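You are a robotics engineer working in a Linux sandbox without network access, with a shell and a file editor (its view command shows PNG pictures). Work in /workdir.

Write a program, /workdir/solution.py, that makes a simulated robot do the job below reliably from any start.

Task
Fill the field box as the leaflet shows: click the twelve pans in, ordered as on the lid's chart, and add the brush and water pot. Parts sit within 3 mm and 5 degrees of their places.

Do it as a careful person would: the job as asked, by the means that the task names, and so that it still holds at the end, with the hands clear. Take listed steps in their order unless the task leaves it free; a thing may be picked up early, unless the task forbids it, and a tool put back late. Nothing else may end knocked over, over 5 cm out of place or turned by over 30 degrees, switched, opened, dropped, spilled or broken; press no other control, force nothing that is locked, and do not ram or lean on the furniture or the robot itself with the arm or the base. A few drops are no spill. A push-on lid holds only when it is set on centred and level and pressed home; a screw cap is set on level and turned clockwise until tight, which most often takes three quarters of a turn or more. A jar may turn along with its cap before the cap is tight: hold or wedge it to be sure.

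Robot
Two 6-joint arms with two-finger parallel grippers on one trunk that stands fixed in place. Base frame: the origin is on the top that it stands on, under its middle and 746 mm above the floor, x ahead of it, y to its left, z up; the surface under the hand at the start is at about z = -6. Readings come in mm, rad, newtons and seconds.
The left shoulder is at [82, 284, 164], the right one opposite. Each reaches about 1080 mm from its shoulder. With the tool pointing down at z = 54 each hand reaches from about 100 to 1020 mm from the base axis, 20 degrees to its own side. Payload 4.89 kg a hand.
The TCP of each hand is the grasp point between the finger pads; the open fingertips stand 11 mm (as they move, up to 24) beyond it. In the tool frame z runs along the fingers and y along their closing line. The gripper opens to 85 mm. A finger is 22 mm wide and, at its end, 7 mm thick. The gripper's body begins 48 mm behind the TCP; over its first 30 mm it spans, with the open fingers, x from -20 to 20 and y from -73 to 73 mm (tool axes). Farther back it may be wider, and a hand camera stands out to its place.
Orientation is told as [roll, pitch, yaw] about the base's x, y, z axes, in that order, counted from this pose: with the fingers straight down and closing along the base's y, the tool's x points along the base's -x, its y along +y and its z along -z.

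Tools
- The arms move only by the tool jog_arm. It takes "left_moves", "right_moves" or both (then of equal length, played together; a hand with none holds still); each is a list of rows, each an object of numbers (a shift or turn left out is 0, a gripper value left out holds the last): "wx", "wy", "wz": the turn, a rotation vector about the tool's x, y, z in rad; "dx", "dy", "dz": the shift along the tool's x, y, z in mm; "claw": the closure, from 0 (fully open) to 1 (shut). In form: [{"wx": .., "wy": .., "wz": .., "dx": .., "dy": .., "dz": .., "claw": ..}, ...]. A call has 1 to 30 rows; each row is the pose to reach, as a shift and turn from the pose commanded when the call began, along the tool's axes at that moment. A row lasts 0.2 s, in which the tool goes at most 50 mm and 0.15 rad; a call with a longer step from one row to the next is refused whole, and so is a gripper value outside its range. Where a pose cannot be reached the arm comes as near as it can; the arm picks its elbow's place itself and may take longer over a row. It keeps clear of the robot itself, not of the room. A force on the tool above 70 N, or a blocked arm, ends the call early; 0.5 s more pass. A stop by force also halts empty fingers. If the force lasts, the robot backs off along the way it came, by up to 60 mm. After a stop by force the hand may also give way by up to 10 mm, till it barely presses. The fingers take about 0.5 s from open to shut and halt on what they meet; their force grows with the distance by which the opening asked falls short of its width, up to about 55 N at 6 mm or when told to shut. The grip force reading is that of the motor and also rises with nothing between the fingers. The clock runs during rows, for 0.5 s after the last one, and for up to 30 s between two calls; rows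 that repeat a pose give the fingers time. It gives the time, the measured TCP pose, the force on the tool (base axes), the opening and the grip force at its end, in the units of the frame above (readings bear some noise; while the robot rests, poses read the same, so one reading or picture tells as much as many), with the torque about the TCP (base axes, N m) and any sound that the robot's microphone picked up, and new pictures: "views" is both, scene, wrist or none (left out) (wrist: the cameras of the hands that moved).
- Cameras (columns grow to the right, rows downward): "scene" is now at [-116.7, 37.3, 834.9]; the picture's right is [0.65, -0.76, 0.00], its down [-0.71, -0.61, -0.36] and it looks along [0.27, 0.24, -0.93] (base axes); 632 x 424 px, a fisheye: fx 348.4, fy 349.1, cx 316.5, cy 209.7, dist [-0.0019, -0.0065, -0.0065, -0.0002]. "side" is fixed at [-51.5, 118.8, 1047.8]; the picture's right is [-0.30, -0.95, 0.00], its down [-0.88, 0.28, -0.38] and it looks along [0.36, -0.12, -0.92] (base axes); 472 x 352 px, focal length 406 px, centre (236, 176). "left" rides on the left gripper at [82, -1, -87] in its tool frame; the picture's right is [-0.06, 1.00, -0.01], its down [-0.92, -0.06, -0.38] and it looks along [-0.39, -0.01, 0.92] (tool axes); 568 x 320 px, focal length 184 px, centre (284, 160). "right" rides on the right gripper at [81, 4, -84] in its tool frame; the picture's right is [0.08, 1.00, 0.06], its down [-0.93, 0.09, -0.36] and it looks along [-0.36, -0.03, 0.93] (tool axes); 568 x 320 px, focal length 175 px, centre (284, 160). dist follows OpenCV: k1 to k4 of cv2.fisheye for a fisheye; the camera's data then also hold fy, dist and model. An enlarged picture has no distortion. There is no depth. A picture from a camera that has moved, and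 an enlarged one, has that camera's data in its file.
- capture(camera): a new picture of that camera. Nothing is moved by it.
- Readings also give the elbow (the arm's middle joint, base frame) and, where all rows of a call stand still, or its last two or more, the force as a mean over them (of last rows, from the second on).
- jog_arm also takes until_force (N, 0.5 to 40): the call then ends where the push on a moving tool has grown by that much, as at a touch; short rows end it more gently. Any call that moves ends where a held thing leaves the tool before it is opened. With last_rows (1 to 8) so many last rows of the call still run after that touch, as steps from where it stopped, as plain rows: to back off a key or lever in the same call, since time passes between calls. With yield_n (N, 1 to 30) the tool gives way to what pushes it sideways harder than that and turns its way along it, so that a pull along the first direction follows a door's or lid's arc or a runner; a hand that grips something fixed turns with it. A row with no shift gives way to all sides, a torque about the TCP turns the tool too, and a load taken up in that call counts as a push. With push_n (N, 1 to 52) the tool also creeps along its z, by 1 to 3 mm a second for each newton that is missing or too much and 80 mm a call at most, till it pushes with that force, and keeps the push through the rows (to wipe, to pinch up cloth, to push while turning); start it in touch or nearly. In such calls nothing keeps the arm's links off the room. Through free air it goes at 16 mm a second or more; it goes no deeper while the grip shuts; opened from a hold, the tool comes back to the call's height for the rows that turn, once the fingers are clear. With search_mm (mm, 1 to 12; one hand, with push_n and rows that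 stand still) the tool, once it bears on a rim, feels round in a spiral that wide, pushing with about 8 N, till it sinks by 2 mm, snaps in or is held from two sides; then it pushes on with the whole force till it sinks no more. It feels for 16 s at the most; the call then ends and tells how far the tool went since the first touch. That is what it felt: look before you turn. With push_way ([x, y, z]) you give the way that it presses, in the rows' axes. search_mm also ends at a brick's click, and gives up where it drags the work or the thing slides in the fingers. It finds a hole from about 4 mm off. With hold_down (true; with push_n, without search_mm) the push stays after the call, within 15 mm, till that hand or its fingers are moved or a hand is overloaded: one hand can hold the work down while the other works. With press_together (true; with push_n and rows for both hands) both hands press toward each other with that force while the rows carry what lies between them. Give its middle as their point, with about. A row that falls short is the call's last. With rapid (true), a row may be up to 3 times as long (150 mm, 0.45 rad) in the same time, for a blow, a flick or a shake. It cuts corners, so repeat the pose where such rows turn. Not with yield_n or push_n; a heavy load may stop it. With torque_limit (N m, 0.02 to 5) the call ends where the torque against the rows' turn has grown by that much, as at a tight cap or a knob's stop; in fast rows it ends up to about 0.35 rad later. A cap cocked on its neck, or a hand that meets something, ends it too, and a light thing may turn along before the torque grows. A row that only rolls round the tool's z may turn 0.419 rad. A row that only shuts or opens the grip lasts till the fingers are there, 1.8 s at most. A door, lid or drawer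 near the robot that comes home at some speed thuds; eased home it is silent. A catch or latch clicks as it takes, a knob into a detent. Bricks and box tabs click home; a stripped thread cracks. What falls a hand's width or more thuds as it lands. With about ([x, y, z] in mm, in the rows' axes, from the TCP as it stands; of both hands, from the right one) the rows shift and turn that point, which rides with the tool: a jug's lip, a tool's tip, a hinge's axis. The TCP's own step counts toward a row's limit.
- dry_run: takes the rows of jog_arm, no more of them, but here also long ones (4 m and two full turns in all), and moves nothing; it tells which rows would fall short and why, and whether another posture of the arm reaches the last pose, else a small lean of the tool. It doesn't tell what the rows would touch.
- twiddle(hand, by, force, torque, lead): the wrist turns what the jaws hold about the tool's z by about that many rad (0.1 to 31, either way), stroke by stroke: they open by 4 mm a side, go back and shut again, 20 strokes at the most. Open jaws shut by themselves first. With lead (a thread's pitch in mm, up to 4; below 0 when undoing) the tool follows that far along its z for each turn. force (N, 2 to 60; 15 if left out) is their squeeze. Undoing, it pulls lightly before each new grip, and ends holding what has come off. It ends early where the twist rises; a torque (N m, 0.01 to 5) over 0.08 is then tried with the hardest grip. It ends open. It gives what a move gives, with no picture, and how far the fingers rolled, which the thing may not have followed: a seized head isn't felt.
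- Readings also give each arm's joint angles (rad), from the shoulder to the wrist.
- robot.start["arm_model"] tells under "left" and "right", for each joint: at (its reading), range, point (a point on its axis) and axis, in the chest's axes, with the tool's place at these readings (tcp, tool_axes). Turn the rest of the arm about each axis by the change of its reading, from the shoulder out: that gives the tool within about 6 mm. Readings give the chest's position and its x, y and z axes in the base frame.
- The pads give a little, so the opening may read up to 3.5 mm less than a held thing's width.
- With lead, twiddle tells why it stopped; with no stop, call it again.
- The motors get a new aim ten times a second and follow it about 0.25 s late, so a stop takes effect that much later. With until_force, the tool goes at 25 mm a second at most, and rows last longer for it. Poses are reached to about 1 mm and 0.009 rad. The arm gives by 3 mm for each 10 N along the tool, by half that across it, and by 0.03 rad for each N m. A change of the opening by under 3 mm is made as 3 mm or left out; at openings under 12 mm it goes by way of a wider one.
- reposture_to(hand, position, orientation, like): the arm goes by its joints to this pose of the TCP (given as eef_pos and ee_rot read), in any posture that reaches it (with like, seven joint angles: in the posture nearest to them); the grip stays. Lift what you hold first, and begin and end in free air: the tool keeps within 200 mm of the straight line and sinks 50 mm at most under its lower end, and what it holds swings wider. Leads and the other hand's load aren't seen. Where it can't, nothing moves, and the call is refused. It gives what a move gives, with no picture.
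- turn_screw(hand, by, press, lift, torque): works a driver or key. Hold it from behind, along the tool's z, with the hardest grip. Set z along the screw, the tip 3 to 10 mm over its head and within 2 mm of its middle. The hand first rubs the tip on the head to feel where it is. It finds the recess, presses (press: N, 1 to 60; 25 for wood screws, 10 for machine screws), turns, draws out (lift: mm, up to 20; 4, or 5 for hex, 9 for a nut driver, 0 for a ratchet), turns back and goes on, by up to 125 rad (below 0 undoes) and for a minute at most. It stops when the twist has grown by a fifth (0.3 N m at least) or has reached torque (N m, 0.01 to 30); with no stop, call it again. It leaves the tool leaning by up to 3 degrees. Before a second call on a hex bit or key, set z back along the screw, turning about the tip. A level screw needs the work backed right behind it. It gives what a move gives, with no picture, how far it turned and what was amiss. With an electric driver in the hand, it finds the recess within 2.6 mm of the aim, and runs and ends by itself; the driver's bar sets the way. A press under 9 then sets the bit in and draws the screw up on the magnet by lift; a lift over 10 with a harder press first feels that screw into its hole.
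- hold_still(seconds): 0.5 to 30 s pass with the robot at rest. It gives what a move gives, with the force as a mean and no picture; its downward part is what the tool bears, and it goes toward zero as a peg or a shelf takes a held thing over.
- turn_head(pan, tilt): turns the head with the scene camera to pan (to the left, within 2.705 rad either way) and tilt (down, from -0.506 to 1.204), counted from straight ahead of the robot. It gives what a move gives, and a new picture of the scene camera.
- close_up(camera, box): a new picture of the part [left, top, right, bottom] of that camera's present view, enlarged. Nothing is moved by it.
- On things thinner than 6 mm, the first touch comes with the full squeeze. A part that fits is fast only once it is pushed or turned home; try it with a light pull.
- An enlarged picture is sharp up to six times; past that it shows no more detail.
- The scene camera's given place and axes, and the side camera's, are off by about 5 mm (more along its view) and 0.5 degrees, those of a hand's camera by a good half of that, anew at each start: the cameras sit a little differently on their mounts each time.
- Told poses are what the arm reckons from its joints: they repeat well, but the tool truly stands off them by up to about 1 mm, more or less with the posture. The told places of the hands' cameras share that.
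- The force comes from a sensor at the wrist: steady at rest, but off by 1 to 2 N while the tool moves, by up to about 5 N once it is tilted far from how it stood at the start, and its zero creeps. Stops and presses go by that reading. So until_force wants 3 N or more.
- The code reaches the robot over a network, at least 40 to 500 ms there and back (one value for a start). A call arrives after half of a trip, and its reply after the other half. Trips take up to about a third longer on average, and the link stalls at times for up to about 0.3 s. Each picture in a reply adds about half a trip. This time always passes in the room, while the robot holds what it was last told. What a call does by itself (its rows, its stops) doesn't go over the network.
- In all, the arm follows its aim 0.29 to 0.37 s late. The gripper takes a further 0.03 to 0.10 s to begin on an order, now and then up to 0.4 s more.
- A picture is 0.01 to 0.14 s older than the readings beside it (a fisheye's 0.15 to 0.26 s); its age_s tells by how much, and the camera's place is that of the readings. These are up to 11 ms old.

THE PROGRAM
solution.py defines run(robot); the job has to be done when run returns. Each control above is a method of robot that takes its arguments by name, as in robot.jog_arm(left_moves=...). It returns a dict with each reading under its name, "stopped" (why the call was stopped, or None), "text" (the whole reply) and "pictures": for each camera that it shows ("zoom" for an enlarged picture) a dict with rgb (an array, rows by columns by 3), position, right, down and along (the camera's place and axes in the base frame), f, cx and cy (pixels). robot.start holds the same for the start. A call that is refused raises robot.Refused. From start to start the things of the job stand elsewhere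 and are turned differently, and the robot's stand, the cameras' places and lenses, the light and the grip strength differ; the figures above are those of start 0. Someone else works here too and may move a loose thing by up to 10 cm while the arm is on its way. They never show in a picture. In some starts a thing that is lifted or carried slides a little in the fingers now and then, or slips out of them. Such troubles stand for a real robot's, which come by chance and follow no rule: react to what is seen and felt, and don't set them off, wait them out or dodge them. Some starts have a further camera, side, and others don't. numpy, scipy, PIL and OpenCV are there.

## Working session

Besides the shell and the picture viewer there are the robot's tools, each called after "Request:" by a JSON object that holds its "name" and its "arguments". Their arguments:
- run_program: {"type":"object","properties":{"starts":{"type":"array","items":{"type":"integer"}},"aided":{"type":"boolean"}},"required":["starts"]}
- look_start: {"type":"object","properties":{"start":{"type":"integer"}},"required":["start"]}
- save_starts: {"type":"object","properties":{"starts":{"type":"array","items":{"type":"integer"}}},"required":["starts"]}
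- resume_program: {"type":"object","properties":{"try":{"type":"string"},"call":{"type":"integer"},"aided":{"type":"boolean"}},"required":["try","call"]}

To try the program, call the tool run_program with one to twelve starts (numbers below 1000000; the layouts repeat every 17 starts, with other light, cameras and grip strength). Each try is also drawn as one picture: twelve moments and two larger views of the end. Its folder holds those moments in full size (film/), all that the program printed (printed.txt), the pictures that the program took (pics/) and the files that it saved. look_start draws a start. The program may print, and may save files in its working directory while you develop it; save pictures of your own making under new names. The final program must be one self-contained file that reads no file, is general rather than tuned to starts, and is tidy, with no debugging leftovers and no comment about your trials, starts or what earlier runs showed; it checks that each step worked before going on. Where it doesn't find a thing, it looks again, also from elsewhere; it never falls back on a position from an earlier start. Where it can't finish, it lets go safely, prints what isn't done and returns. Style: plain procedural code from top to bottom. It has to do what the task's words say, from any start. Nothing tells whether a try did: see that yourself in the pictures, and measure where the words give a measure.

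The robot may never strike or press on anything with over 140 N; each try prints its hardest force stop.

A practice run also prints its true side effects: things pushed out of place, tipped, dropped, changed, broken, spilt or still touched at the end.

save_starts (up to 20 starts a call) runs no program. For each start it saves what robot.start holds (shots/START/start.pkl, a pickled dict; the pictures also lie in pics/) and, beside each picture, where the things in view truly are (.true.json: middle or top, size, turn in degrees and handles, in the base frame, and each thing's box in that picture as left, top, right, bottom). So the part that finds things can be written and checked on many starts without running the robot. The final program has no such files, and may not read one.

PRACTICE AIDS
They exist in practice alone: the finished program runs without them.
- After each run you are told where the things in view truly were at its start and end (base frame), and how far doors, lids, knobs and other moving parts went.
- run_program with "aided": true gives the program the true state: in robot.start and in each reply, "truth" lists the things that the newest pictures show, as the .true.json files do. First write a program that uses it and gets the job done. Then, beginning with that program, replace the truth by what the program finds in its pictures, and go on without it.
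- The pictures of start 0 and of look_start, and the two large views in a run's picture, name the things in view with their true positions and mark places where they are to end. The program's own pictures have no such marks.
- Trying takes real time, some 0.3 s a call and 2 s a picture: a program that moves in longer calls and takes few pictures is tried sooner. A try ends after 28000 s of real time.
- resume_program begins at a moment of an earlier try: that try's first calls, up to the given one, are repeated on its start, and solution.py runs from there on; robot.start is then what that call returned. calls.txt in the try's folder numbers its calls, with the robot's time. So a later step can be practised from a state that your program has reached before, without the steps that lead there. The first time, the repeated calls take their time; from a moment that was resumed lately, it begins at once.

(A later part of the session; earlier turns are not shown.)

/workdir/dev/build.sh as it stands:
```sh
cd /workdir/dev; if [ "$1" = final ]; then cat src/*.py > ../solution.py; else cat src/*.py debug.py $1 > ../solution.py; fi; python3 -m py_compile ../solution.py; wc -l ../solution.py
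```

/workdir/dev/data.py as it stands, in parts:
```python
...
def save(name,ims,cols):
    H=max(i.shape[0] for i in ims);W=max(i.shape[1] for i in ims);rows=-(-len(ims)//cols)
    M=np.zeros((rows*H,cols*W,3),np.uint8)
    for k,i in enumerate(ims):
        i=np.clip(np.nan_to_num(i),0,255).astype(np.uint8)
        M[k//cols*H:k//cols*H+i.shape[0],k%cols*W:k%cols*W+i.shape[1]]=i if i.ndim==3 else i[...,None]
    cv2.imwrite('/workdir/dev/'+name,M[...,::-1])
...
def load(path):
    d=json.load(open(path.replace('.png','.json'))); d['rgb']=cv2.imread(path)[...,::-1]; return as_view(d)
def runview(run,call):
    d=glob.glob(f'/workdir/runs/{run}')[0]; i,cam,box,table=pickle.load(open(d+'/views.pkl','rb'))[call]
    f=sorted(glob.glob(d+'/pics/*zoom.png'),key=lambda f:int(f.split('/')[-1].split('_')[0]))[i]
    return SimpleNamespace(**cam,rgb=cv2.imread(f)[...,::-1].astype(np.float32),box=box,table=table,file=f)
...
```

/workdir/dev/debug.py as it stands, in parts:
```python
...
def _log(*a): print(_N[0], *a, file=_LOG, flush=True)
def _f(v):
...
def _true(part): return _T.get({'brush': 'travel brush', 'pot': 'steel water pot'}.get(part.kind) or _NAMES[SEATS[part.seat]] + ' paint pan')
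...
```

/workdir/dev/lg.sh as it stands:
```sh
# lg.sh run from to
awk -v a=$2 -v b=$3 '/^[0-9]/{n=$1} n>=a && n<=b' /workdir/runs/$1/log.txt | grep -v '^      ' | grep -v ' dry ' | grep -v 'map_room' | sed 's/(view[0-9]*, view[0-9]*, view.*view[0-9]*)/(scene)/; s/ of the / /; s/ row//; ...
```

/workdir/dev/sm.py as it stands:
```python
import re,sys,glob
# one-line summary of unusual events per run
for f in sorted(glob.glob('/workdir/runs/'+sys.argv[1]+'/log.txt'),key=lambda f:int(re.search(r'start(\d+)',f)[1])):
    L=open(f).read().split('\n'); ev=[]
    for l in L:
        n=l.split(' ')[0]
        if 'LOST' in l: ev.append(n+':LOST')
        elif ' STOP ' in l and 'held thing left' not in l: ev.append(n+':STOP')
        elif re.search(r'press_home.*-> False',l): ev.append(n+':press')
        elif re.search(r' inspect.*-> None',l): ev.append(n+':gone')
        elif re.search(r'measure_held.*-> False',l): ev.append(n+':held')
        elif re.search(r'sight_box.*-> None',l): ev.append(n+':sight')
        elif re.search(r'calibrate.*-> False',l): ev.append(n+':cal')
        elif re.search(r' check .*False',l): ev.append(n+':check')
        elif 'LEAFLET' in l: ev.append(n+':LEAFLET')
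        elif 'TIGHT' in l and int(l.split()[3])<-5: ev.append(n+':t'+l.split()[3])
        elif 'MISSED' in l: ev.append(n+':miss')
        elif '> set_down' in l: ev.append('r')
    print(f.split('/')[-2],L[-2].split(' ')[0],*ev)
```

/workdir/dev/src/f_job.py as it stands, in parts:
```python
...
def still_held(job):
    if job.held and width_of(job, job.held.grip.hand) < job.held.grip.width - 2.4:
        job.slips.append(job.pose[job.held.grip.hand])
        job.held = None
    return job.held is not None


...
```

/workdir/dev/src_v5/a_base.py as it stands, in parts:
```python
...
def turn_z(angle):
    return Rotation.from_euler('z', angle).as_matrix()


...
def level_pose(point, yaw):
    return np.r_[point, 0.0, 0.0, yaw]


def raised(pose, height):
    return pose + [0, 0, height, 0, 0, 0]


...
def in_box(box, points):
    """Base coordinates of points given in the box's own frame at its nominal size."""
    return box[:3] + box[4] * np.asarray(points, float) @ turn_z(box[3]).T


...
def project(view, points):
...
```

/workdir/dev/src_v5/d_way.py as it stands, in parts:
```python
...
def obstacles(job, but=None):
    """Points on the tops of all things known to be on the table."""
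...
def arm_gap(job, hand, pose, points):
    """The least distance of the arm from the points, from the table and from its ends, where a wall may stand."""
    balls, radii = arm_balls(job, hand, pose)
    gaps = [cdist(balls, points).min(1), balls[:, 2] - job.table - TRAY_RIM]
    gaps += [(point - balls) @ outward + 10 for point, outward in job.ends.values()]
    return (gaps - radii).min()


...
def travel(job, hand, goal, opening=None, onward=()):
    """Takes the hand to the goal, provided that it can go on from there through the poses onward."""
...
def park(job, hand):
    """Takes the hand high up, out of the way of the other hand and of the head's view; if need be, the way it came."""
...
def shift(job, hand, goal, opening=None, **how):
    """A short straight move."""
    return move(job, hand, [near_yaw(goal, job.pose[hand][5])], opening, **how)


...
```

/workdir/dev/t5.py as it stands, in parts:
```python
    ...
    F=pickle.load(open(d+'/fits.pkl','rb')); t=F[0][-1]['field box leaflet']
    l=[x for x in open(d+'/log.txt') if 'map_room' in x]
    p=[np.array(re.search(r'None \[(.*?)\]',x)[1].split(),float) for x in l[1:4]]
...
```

View /workdir/dev/a.png

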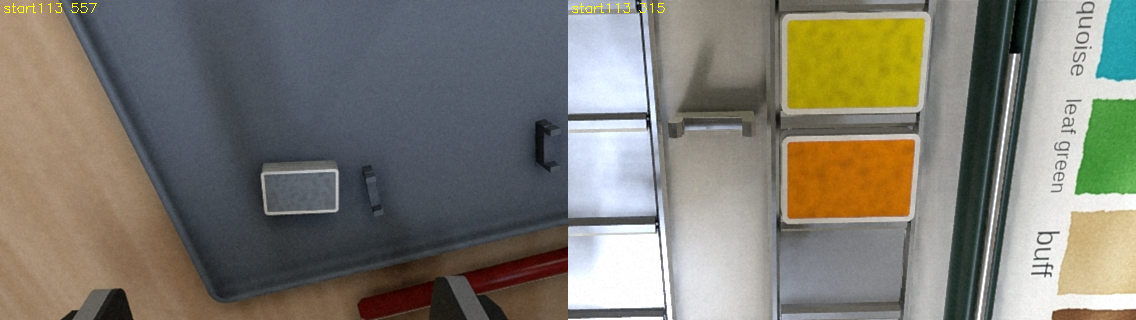

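```bash
cd /workdir; for f in runs/*/log.txt; do if ! grep -q INJECT $f; then grep -H 'LOST' $f; fi; done | sed 's#runs/##; s#/log.txt##; s/from.*boxXY/boxXY/' | cut -c1-130; cat dev/x_pot.py
```

```text
025_start10:898 LOST pan [334.1 -112.5 91.1 0.000 0.005 1.513] boxXY [55.2 27.4 88.3]
025_start10:1203 LOST pan [283.8 6.7 88.6 0.007 0.005 -1.627] boxXY [-60.8 -30.1 85.1]
025_start7:127 LOST pan [284.0 -101.7 81.0 -0.003 -0.005 -0.621] boxXY [73.7 -33.4 77.9]
025_start7:356 LOST pan [328.1 -64.7 81.7 0.002 0.000 0.070] boxXY [52.8 18.9 78.6]
025_start7:474 LOST pan [298.9 -37.0 82.4 0.003 0.005 -1.281] boxXY [15.1 -0.4 79.1]
027_start11:83 LOST pan [312.9 -127.6 75.7 0.000 -0.002 0.681] boxXY [69.5 13.0 79.5]
028_start16:113 LOST pan [318.4 1.5 84.7 -0.005 0.011 -1.468] boxXY [-32.1 31.0 83.0]
033_start10:505 LOST pan [278.2 -164.0 82.9 -0.003 0.002 -1.587] boxXY [109.7 -25.3 80.2]
033_start3:240 LOST pan [318.3 202.1 84.4 0.000 0.000 0.445] boxXY [-120.6 80.8 83.1]
033_start3:810 LOST brush [324.7 208.5 82.4 -0.003 0.007 1.516] boxXY [-127.1 87.8 81.1]
033_start8:78 LOST pan [336.6 48.1 80.2 0.003 0.000 1.243] boxXY [20.1 3.6 80.9]
033_start8:119 LOST back [271.7 -18.3 90.7 0.026 -0.155 -1.608] boxXY [91.5 -55.7 91.4]
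033_start8:486 LOST pan [335.2 61.6 79.2 0.000 0.000 -1.643] boxXY [6.3 0.2 80.1]
034_start11:433 LOST pan [294.9 -52.1 76.0 -0.005 0.002 1.601] boxXY [-6.4 0.1 79.8]
034_start12:443 LOST pan [280.5 43.4 76.2 0.006 0.005 -0.651] boxXY [-48.8 39.2 79.7]
034_start12:897 LOST brush [299.8 193.1 78.0 0.004 0.000 -1.998] boxXY [-192.4 79.2 81.5]
034_start13:371 LOST pan [217.1 69.9 88.4 -0.002 0.003 1.539] boxXY [-61.3 -29.4 84.1]
036_start11:107 LOST back [419.5 -203.6 78.9 -0.002 -0.696 1.574] boxXY [149.2 119.5 82.5]
037_start102:239 LOST pan [292.7 56.2 79.2 -0.002 -0.007 -1.581] boxXY [33.2 3.0 79.5]
037_start102:352 LOST pan [304.8 174.4 79.9 0.005 -0.002 -0.571] boxXY [-85.7 -5.9 80.2]

_lp = list_parts
def list_parts(): return [p for i, p in enumerate(_lp()) if i in (0, 1, 13)]
_ph = press_home
def press_home(job, part, goal): return _ph(job, part, goal + level_pose([2, 2, 0], 0) * (part.kind == 'pot'))
```

```bash
cd /workdir/dev; cat > x_inj2.py <<'E'

_rng = np.random.default_rng(); _DROPPED = []; _put2 = put_in
def put_in(job, part):
    if _DROPPED.count(part.name) >= {'pot': 4, 'brush': 3}.get(part.kind, 0) or not job.held.grip.direct: return _put2(job, part)
    _DROPPED.append(part.name); h = job.held.grip.hand
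    for _ in range(30):
        pose = np.r_[in_box(job.box, [_rng.uniform(-80, 110), _rng.uniform(-60, 60), 0])[:2], job.pose[h][2], 0, 0, _rng.uniform(-1.6, 1.6)]
        way = level_pose(turn_z(_rng.uniform(0, 6.3))[:, 0] * _rng.uniform(0, 60), 0)
        if min(arm_gap(job, h, pose + k * way, obstacles(job)) for k in (-1, 1)) > 3 and travel(job, h, pose - way, onward=[pose + way]):
            shift(job, h, pose + way, 60); shift(job, h, raised(pose + way, 20), 0)
            _log('INJECT'); still_held(job); park(job, h); job.robot.capture(camera='scene'); t = _true(part)
            _log('LANDED', part.kind, t['centre'], t['tilt'], _f((t['centre'] - job.box[:3]) @ turn_z(job.box[3]))); return False
    return _put2(job, part)
E
sh build.sh x_inj2.py
```

```text
1521 ../solution.py
```

Request:
{"name": "run_program", "arguments": {"starts": [103,104,108,4], "aided": true}}

```text
start 103: the program ran to its end; ended at 2197 s after 1556 calls; force stops 0; side effects: none; picture: runs/039_start103/film.png
truly, at the start (base frame, mm): field box middle [317.0, -16.0, 7.0], turned -84.0 degrees; travel brush middle [376.0, 241.0, 13.0], turned 29.0 degrees; steel water pot middle [328.0, -352.0, 20.0], turned 167.0 degrees; primrose paint pan middle [167.0, -103.0, 2.0], turned 154.0 degrees; marigold paint pan middle [289.0, -254.0, 8.0], turned 100.0 degrees; vermilion paint pan middle [301.0, -303.0, 8.0], turned -54.0 degrees; magenta paint pan middle [364.0, -310.0, 8.0], turned 151.0 degrees; violet paint pan middle [230.0, 364.0, 2.0], turned -106.0 degrees; cobalt paint pan middle [353.0, 184.0, 8.0], turned 171.0 degrees; turquoise paint pan middle [104.0, -62.0, 2.0], turned -45.0 degrees; leaf green paint pan middle [297.0, 248.0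, 8.0], turned 94.0 degrees; buff paint pan middle [468.0, -214.0, 2.0], turned 146.0 degrees; sepia paint pan middle [350.0, -246.0, 8.0], turned 21.0 degrees; slate paint pan middle [207.0, 188.0, 8.0], turned 5.0 degrees; lamp black paint pan middle [459.0, 168.0, 2.0], turned 22.0 degrees; field box leaflet middle [615.0, 15.0, 129.0], turned -88.0 degrees
truly, at the end (base frame, mm): field box middle [317.0, -12.0, 7.0], turned -85.0 degrees; travel brush middle [314.0, 13.0, 14.0], turned -85.0 degrees; steel water pot middle [141.0, 47.0, 18.0], turned 142.0 degrees; primrose paint pan middle [339.0, 73.0, 8.0], turned -85.0 degrees; marigold paint pan middle [341.0, 50.0, 8.0], turned 95.0 degrees; vermilion paint pan middle [343.0, 27.0, 8.0], turned -85.0 degrees; magenta paint pan middle [345.0, 4.0, 8.0], turned 95.0 degrees; violet paint pan middle [347.0, -19.0, 8.0], turned -85.0 degrees; cobalt paint pan middle [349.0, -42.0, 8.0], turned 95.0 degrees; turquoise paint pan middle [280.0, 68.0, 8.0], turned 96.0 degrees; leaf green paint pan middle [282.0, 44.0, 8.0], turned 95.0 degrees; buff paint pan middle [284.0, 21.0, 8.0], turned 95.0 degrees; sepia paint pan middle [286.0, -2.0, 8.0], turned 95.0 degrees; slate paint pan middle [288.0, -25.0, 8.0], turned -85.0 degrees; lamp black paint pan middle [290.0, -48.0, 8.0], turned 95.0 degrees
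truly, parts that move: field box lid turns from 0 (shut) to 180 (open) degrees: 180 at the start, 180 to 180 on the way, 180 at the end
Trouble: the water pot is nowhere to be seen
Trouble: the water pot is nowhere to be seen
Trouble: the water pot is nowhere to be seen
Not in place: water pot

start 104: the program ran to its end; ended at 2878 s after 1799 calls; force stops 0; side effects: none; picture: runs/039_start104/film.png
truly, at the start (base frame, mm): field box middle [299.0, -109.0, 5.0], turned -90.0 degrees; travel brush middle [332.0, 267.0, 14.0], turned 144.0 degrees; steel water pot middle [71.0, -109.0, 12.0], turned -59.0 degrees; primrose paint pan middle [471.0, -218.0, 1.0], turned -1.0 degrees; marigold paint pan middle [372.0, 165.0, 6.0], turned 79.0 degrees; vermilion paint pan middle [355.0, -292.0, 7.0], turned 12.0 degrees; magenta paint pan middle [303.0, -267.0, 7.0], turned 42.0 degrees; violet paint pan middle [124.0, -48.0, 1.0], turned -88.0 degrees; cobalt paint pan middle [226.0, -433.0, 7.0], turned -8.0 degrees; turquoise paint pan middle [331.0, 308.0, 1.0], turned -63.0 degrees; leaf green paint pan middle [388.0, 102.0, 6.0], turned -37.0 degrees; buff paint pan middle [327.0, -355.0, 7.0], turned 3.0 degrees; sepia paint pan middle [470.0, 51.0, 1.0], turned 74.0 degrees; slate paint pan middle [367.0, -334.0, 7.0], turned 38.0 degrees; lamp black paint pan middle [160.0, 80.0, 1.0], turned -119.0 degrees; field box leaflet middle [623.0, -77.0, 128.0], turned -85.0 degrees
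truly, at the end (base frame, mm): field box middle [299.0, -109.0, 5.0], turned -89.0 degrees; travel brush middle [299.0, -84.0, 13.0], turned -89.0 degrees; steel water pot middle [195.0, -87.0, 16.0], turned 94.0 degrees; primrose paint pan middle [327.0, -29.0, 7.0], turned 90.0 degrees; marigold paint pan middle [327.0, -51.0, 7.0], turned -89.0 degrees; vermilion paint pan middle [328.0, -74.0, 7.0], turned 90.0 degrees; magenta paint pan middle [328.0, -96.0, 7.0], turned 90.0 degrees; violet paint pan middle [328.0, -118.0, 7.0], turned -90.0 degrees; cobalt paint pan middle [328.0, -141.0, 7.0], turned -90.0 degrees; turquoise paint pan middle [270.0, -29.0, 7.0], turned -89.0 degrees; leaf green paint pan middle [270.0, -52.0, 7.0], turned 90.0 degrees; buff paint pan middle [270.0, -74.0, 7.0], turned 91.0 degrees; sepia paint pan middle [271.0, -96.0, 7.0], turned 91.0 degrees; slate paint pan middle [271.0, -119.0, 7.0], turned 91.0 degrees; lamp black paint pan middle [271.0, -141.0, 7.0], turned 90.0 degrees; field box leaflet middle [623.0, -77.0, 128.0], turned -85.0 degrees
truly, parts that move: field box lid turns from 0 (shut) to 180 (open) degrees: 180 at the start, 180 to 180 on the way, 180 at the end
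Trouble: the water pot is nowhere to be seen
Trouble: the water pot is nowhere to be seen
Trouble: the water pot is nowhere to be seen
Not in place: water pot

start 108: the program ran to its end; ended at 2131 s after 1498 calls; force stops 0; side effects: none; picture: runs/039_start108/film.png
truly, at the start (base frame, mm): field box middle [307.0, 14.0, 3.0], turned -92.0 degrees; travel brush middle [263.0, 369.0, 12.0], turned 68.0 degrees; steel water pot middle [530.0, -242.0, 10.0], turned -130.0 degrees; primrose paint pan middle [413.0, -82.0, -2.0], turned 88.0 degrees; marigold paint pan middle [371.0, -161.0, 5.0], turned -136.0 degrees; vermilion paint pan middle [350.0, 216.0, 4.0], turned 33.0 degrees; magenta paint pan middle [329.0, -183.0, 5.0], turned -6.0 degrees; violet paint pan middle [461.0, 163.0, -2.0], turned -135.0 degrees; cobalt paint pan middle [384.0, -229.0, 5.0], turned 77.0 degrees; turquoise paint pan middle [448.0, 252.0, -2.0], turned 145.0 degrees; leaf green paint pan middle [288.0, 185.0, 4.0], turned 172.0 degrees; buff paint pan middle [328.0, -408.0, -2.0], turned -10.0 degrees; sepia paint pan middle [116.0, 12.0, -2.0], turned 106.0 degrees; slate paint pan middle [290.0, 235.0, 4.0], turned -171.0 degrees; lamp black paint pan middle [293.0, -261.0, 5.0], turned 166.0 degrees; field box leaflet middle [624.0, 67.0, 126.0], turned -83.0 degrees
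truly, at the end (base frame, mm): field box middle [309.0, 17.0, 3.0], turned -91.0 degrees; travel brush middle [309.0, 42.0, 11.0], turned -91.0 degrees; steel water pot middle [342.0, -97.0, 14.0], turned -39.0 degrees; primrose paint pan middle [340.0, 100.0, 4.0], turned 89.0 degrees; marigold paint pan middle [339.0, 77.0, 4.0], turned -91.0 degrees; vermilion paint pan middle [339.0, 54.0, 4.0], turned -91.0 degrees; magenta paint pan middle [339.0, 31.0, 4.0], turned -90.0 degrees; violet paint pan middle [338.0, 7.0, 4.0], turned 89.0 degrees; cobalt paint pan middle [338.0, -16.0, 4.0], turned 89.0 degrees; turquoise paint pan middle [280.0, 101.0, 4.0], turned 89.0 degrees; leaf green paint pan middle [280.0, 78.0, 4.0], turned -91.0 degrees; buff paint pan middle [279.0, 55.0, 4.0], turned 90.0 degrees; sepia paint pan middle [279.0, 31.0, 4.0], turned 89.0 degrees; slate paint pan middle [279.0, 8.0, 4.0], turned 89.0 degrees; lamp black paint pan middle [279.0, -15.0, 4.0], turned -91.0 degrees
truly, parts that move: field box lid turns from 0 (shut) to 180 (open) degrees: 180 at the start, 180 to 180 on the way, 180 at the end
Trouble: the water pot is nowhere to be seen
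Trouble: the water pot is nowhere to be seen
Trouble: the water pot is nowhere to be seen
Not in place: water pot

start 4: the program ran to its end; ended at 2831 s after 1523 calls; force stops 0; side effects: none; picture: runs/039_start4/film.png
truly, at the start (base frame, mm): field box middle [289.0, -83.0, 10.0], turned -77.0 degrees; travel brush middle [217.0, 316.0, 18.0], turned -148.0 degrees; steel water pot middle [162.0, -149.0, 17.0], turned 163.0 degrees; primrose paint pan middle [462.0, -155.0, 5.0], turned 80.0 degrees; marigold paint pan middle [376.0, -363.0, 10.0], turned 21.0 degrees; vermilion paint pan middle [388.0, -320.0, 10.0], turned -97.0 degrees; magenta paint pan middle [318.0, -289.0, 10.0], turned -23.0 degrees; violet paint pan middle [112.0, 11.0, 5.0], turned 165.0 degrees; cobalt paint pan middle [386.0, -249.0, 10.0], turned 93.0 degrees; turquoise paint pan middle [280.0, -263.0, 10.0], turned 10.0 degrees; leaf green paint pan middle [319.0, 142.0, 11.0], turned 10.0 degrees; buff paint pan middle [223.0, 248.0, 11.0], turned -53.0 degrees; sepia paint pan middle [94.0, 84.0, 5.0], turned -38.0 degrees; slate paint pan middle [184.0, 134.0, 11.0], turned -80.0 degrees; lamp black paint pan middle [279.0, 172.0, 11.0], turned 91.0 degrees; field box leaflet middle [600.0, -58.0, 132.0], turned -84.0 degrees
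truly, at the end (base frame, mm): field box middle [289.0, -81.0, 10.0], turned -77.0 degrees; travel brush middle [283.0, -55.0, 18.0], turned -77.0 degrees; steel water pot middle [182.0, -96.0, 21.0], turned 110.0 degrees; primrose paint pan middle [299.0, 11.0, 11.0], turned 103.0 degrees; marigold paint pan middle [305.0, -13.0, 11.0], turned 103.0 degrees; vermilion paint pan middle [311.0, -36.0, 11.0], turned -77.0 degrees; magenta paint pan middle [316.0, -60.0, 11.0], turned -77.0 degrees; violet paint pan middle [322.0, -84.0, 11.0], turned 103.0 degrees; cobalt paint pan middle [327.0, -108.0, 11.0], turned -77.0 degrees; turquoise paint pan middle [239.0, -3.0, 11.0], turned 103.0 degrees; leaf green paint pan middle [244.0, -27.0, 11.0], turned -77.0 degrees; buff paint pan middle [250.0, -51.0, 11.0], turned -77.0 degrees; sepia paint pan middle [255.0, -74.0, 11.0], turned 103.0 degrees; slate paint pan middle [261.0, -98.0, 11.0], turned 104.0 degrees; lamp black paint pan middle [267.0, -122.0, 11.0], turned 103.0 degrees; field box leaflet middle [600.0, -58.0, 132.0], turned -84.0 degrees
truly, parts that move: field box lid turns from 0 (shut) to 180 (open) degrees: 180 at the start, 180 to 180 on the way, 180 at the end
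Trouble: the water pot is nowhere to be seen
Trouble: the water pot is nowhere to be seen
Trouble: the water pot is nowhere to be seen
Not in place: water pot
```

```bash
cd /workdir; python3 dev/sm.py '039*'; grep -h LANDED runs/039*/log.txt
```

```text
039_start4 1521 r 582:LOST r 634:LOST 663:LOST 722:LOST 733:gone 733:miss 748:miss 757:gone 757:miss 785:LOST 796:gone 796:miss 830:gone 830:miss 863:gone 863:miss 896:gone 896:miss 1019:gone 1019:miss 1037:gone 1037:miss 1055:gone 1055:miss 1087:gone 1087:miss 1121:gone 1121:miss 1155:gone 1155:miss 1279:gone 1279:miss 1297:gone 1297:miss 1315:gone 1315:miss 1347:gone 1347:miss 1381:gone 1381:miss 1415:gone 1415:miss
039_start103 1554 r r 569:LOST 598:LOST r 646:LOST r r 744:LOST 755:gone 755:miss 763:gone 763:miss 791:LOST 802:gone 802:miss 830:LOST 841:gone 841:miss 869:LOST 902:gone 902:miss 935:gone 935:miss 1058:gone 1058:miss 1076:gone 1076:miss 1094:gone 1094:miss 1126:gone 1126:miss 1160:gone 1160:miss 1193:gone 1193:miss 1316:gone 1316:miss 1334:gone 1334:miss 1352:gone 1352:miss 1384:gone 1384:miss 1416:gone 1416:miss 1449:gone 1449:miss
039_start104 1797 146:LOST r r r 876:LOST 906:LOST r 955:LOST 1014:LOST 1032:miss 1041:gone 1041:miss 1069:LOST 1087:miss 1096:gone 1096:miss 1129:gone 1129:miss 1161:gone 1161:miss 1194:gone 1194:miss 1323:miss 1332:gone 1332:miss 1350:gone 1350:miss 1391:miss 1400:gone 1400:miss 1434:gone 1434:miss 1557:gone 1557:miss 1575:gone 1575:miss 1593:gone 1593:miss 1625:gone 1625:miss 1657:gone 1657:miss 1692:gone 1692:miss
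039_start108 1496 r 392:LOST 600:LOST 629:LOST 659:gone 659:miss 700:LOST 761:LOST 772:gone 772:miss 780:gone 780:miss 808:LOST 819:gone 819:miss 837:gone 837:miss 865:gone 865:miss 899:miss 908:gone 908:miss 1030:gone 1030:miss 1048:gone 1048:miss 1066:gone 1066:miss 1094:gone 1094:miss 1122:gone 1122:miss 1150:gone 1150:miss 1272:gone 1272:miss 1290:gone 1290:miss 1308:gone 1308:miss 1336:gone 1336:miss 1364:gone 1364:miss 1392:gone 1392:miss
572 LANDED brush [294.0, 12.0, 19.0] 67 [-1.2 -20.6 17.0]
601 LANDED brush [373.0, -43.0, 18.0] 134 [61.1 52.8 16.0]
649 LANDED brush [314.0, 88.0, 15.0] 119 [-74.9 6.5 13.0]
747 LANDED pot [352.0, -36.0, 30.0] 0 [52.2 32.5 28.0]
794 LANDED pot [352.0, 0.0, 30.0] 0 [16.4 35.9 28.0]
833 LANDED pot [363.0, 8.0, 30.0] 7 [9.5 47.6 28.0]
872 LANDED pot [141.0, 47.0, 18.0] 90 [-50.4 -169.6 16.0]
880 LANDED brush [274.0, -103.0, 17.0] 135 [17.8 -25.8 16.4]
909 LANDED brush [300.0, -204.0, 13.0] 23 [117.2 -1.4 12.4]
958 LANDED brush [275.0, -132.0, 17.0] 23 [44.8 -25.3 16.4]
1017 LANDED pot [390.0, -73.0, 16.0] 0 [-11.4 90.7 15.2]
1072 LANDED pot [195.0, -87.0, 16.0] 90 [1.1 -104.4 15.2]
603 LANDED brush [352.0, 66.0, 15.0] 0 [-23.1 42.8 16.5]
632 LANDED brush [113.0, -58.0, -1.0] 61 [103.6 -196.8 0.5]
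703 LANDED brush [184.0, 42.0, -1.0] 178 [2.8 -124.9 0.5]
764 LANDED pot [358.0, 76.0, 26.0] 6 [-33.2 48.1 27.2]
811 LANDED pot [342.0, -97.0, 14.0] 90 [139.8 33.1 15.2]
585 LANDED brush [297.0, -112.0, 21.0] 172 [58.6 0.4 15.7]
637 LANDED brush [272.0, -39.0, 23.0] 158 [-18.3 -6.7 17.7]
666 LANDED brush [272.0, -13.0, 21.0] 59 [-43.5 -0.5 15.7]
725 LANDED pot [253.0, -70.0, 34.0] 0 [7.7 -33.3 28.7]
788 LANDED pot [182.0, -96.0, 21.0] 90 [17.1 -106.4 15.7]
```

```bash
cd /workdir; ls dev/src runs | tail -12; sh dev/lg.sh 039_start103 869 905 170 | grep -v ' fit '; cd dev; cat > t6.py <<'E'
from data import *
CASES=(('039_start103',873,[141,47,18]),('039_start104',1073,[195,-87,16]),('039_start108',812,[342,-97,14]),('039_start4',789,[182,-96,21]))
if __name__=='__main__':
  ims=[]
  for run,c0,p in CASES:
    p=np.array(p,float)
    V=pickle.load(open(f'/workdir/runs/{run}/views.pkl','rb'))
    ks=[k for k in V if c0<=k<c0+140]
    for cam,n in (('scene',1),('hand',3)):
        vs=[runview(run,k) for k in ks if (V[k][1]['camera']=='scene')==(cam=='scene')]
        def inset(v):
            q=project(v,p); return min(*q,*(v.rgb.shape[1::-1]-q))
        vs=sorted([v for v in vs if inset(v)>15],key=lambda v:-v.f/np.linalg.norm(v.origin-p))
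        for v in (vs*3)[:n]:
            q=project(v,p); sc=v.f/np.linalg.norm(v.origin-p); r=55*sc
            ims.append(cv2.resize(cv2.getRectSubPix(v.rgb,(int(2*r),int(2*r)),tuple(map(float,q))),(260,260),interpolation=cv2.INTER_CUBIC))
  save('a.png',ims,4)
E
python3 t6.py
```

```text
036_start11
037_start102
037_start103
037_start104
037_start108
037_start111
037_start113
038_start113
039_start103
039_start104
039_start108
039_start4
869 INJECT
869 LOST pot [392.0 1.5 125.1 -0.002 0.006 1.056] from [366.5 9.2 40.7 0 0 0] boxXY [18.7 75.9 123.1]
872 LANDED pot [141.0, 47.0, 18.0] 90 [-50.4 -169.6 16.0]
880 follow_box (scene) -> True [314.7 12.9 2.0 -1.476 0.981] 
880 notice (view873) 0
884 notice (view884) 0
887 notice (view887) 0
894 notice (view894) 2 
896 approach grip right w41 yaw -2.36 lean 0 slide 0 sp 10 rise 0 True 
902 notice (view902) 1 
902 inspect None 
902 pick_up water pot pot[331.0 -92.0 33.3 0 0 0] ERR steel [190.0 -139.0 0.0] -142 tilt 90 -> False (2.1s)
902 MISSED
```

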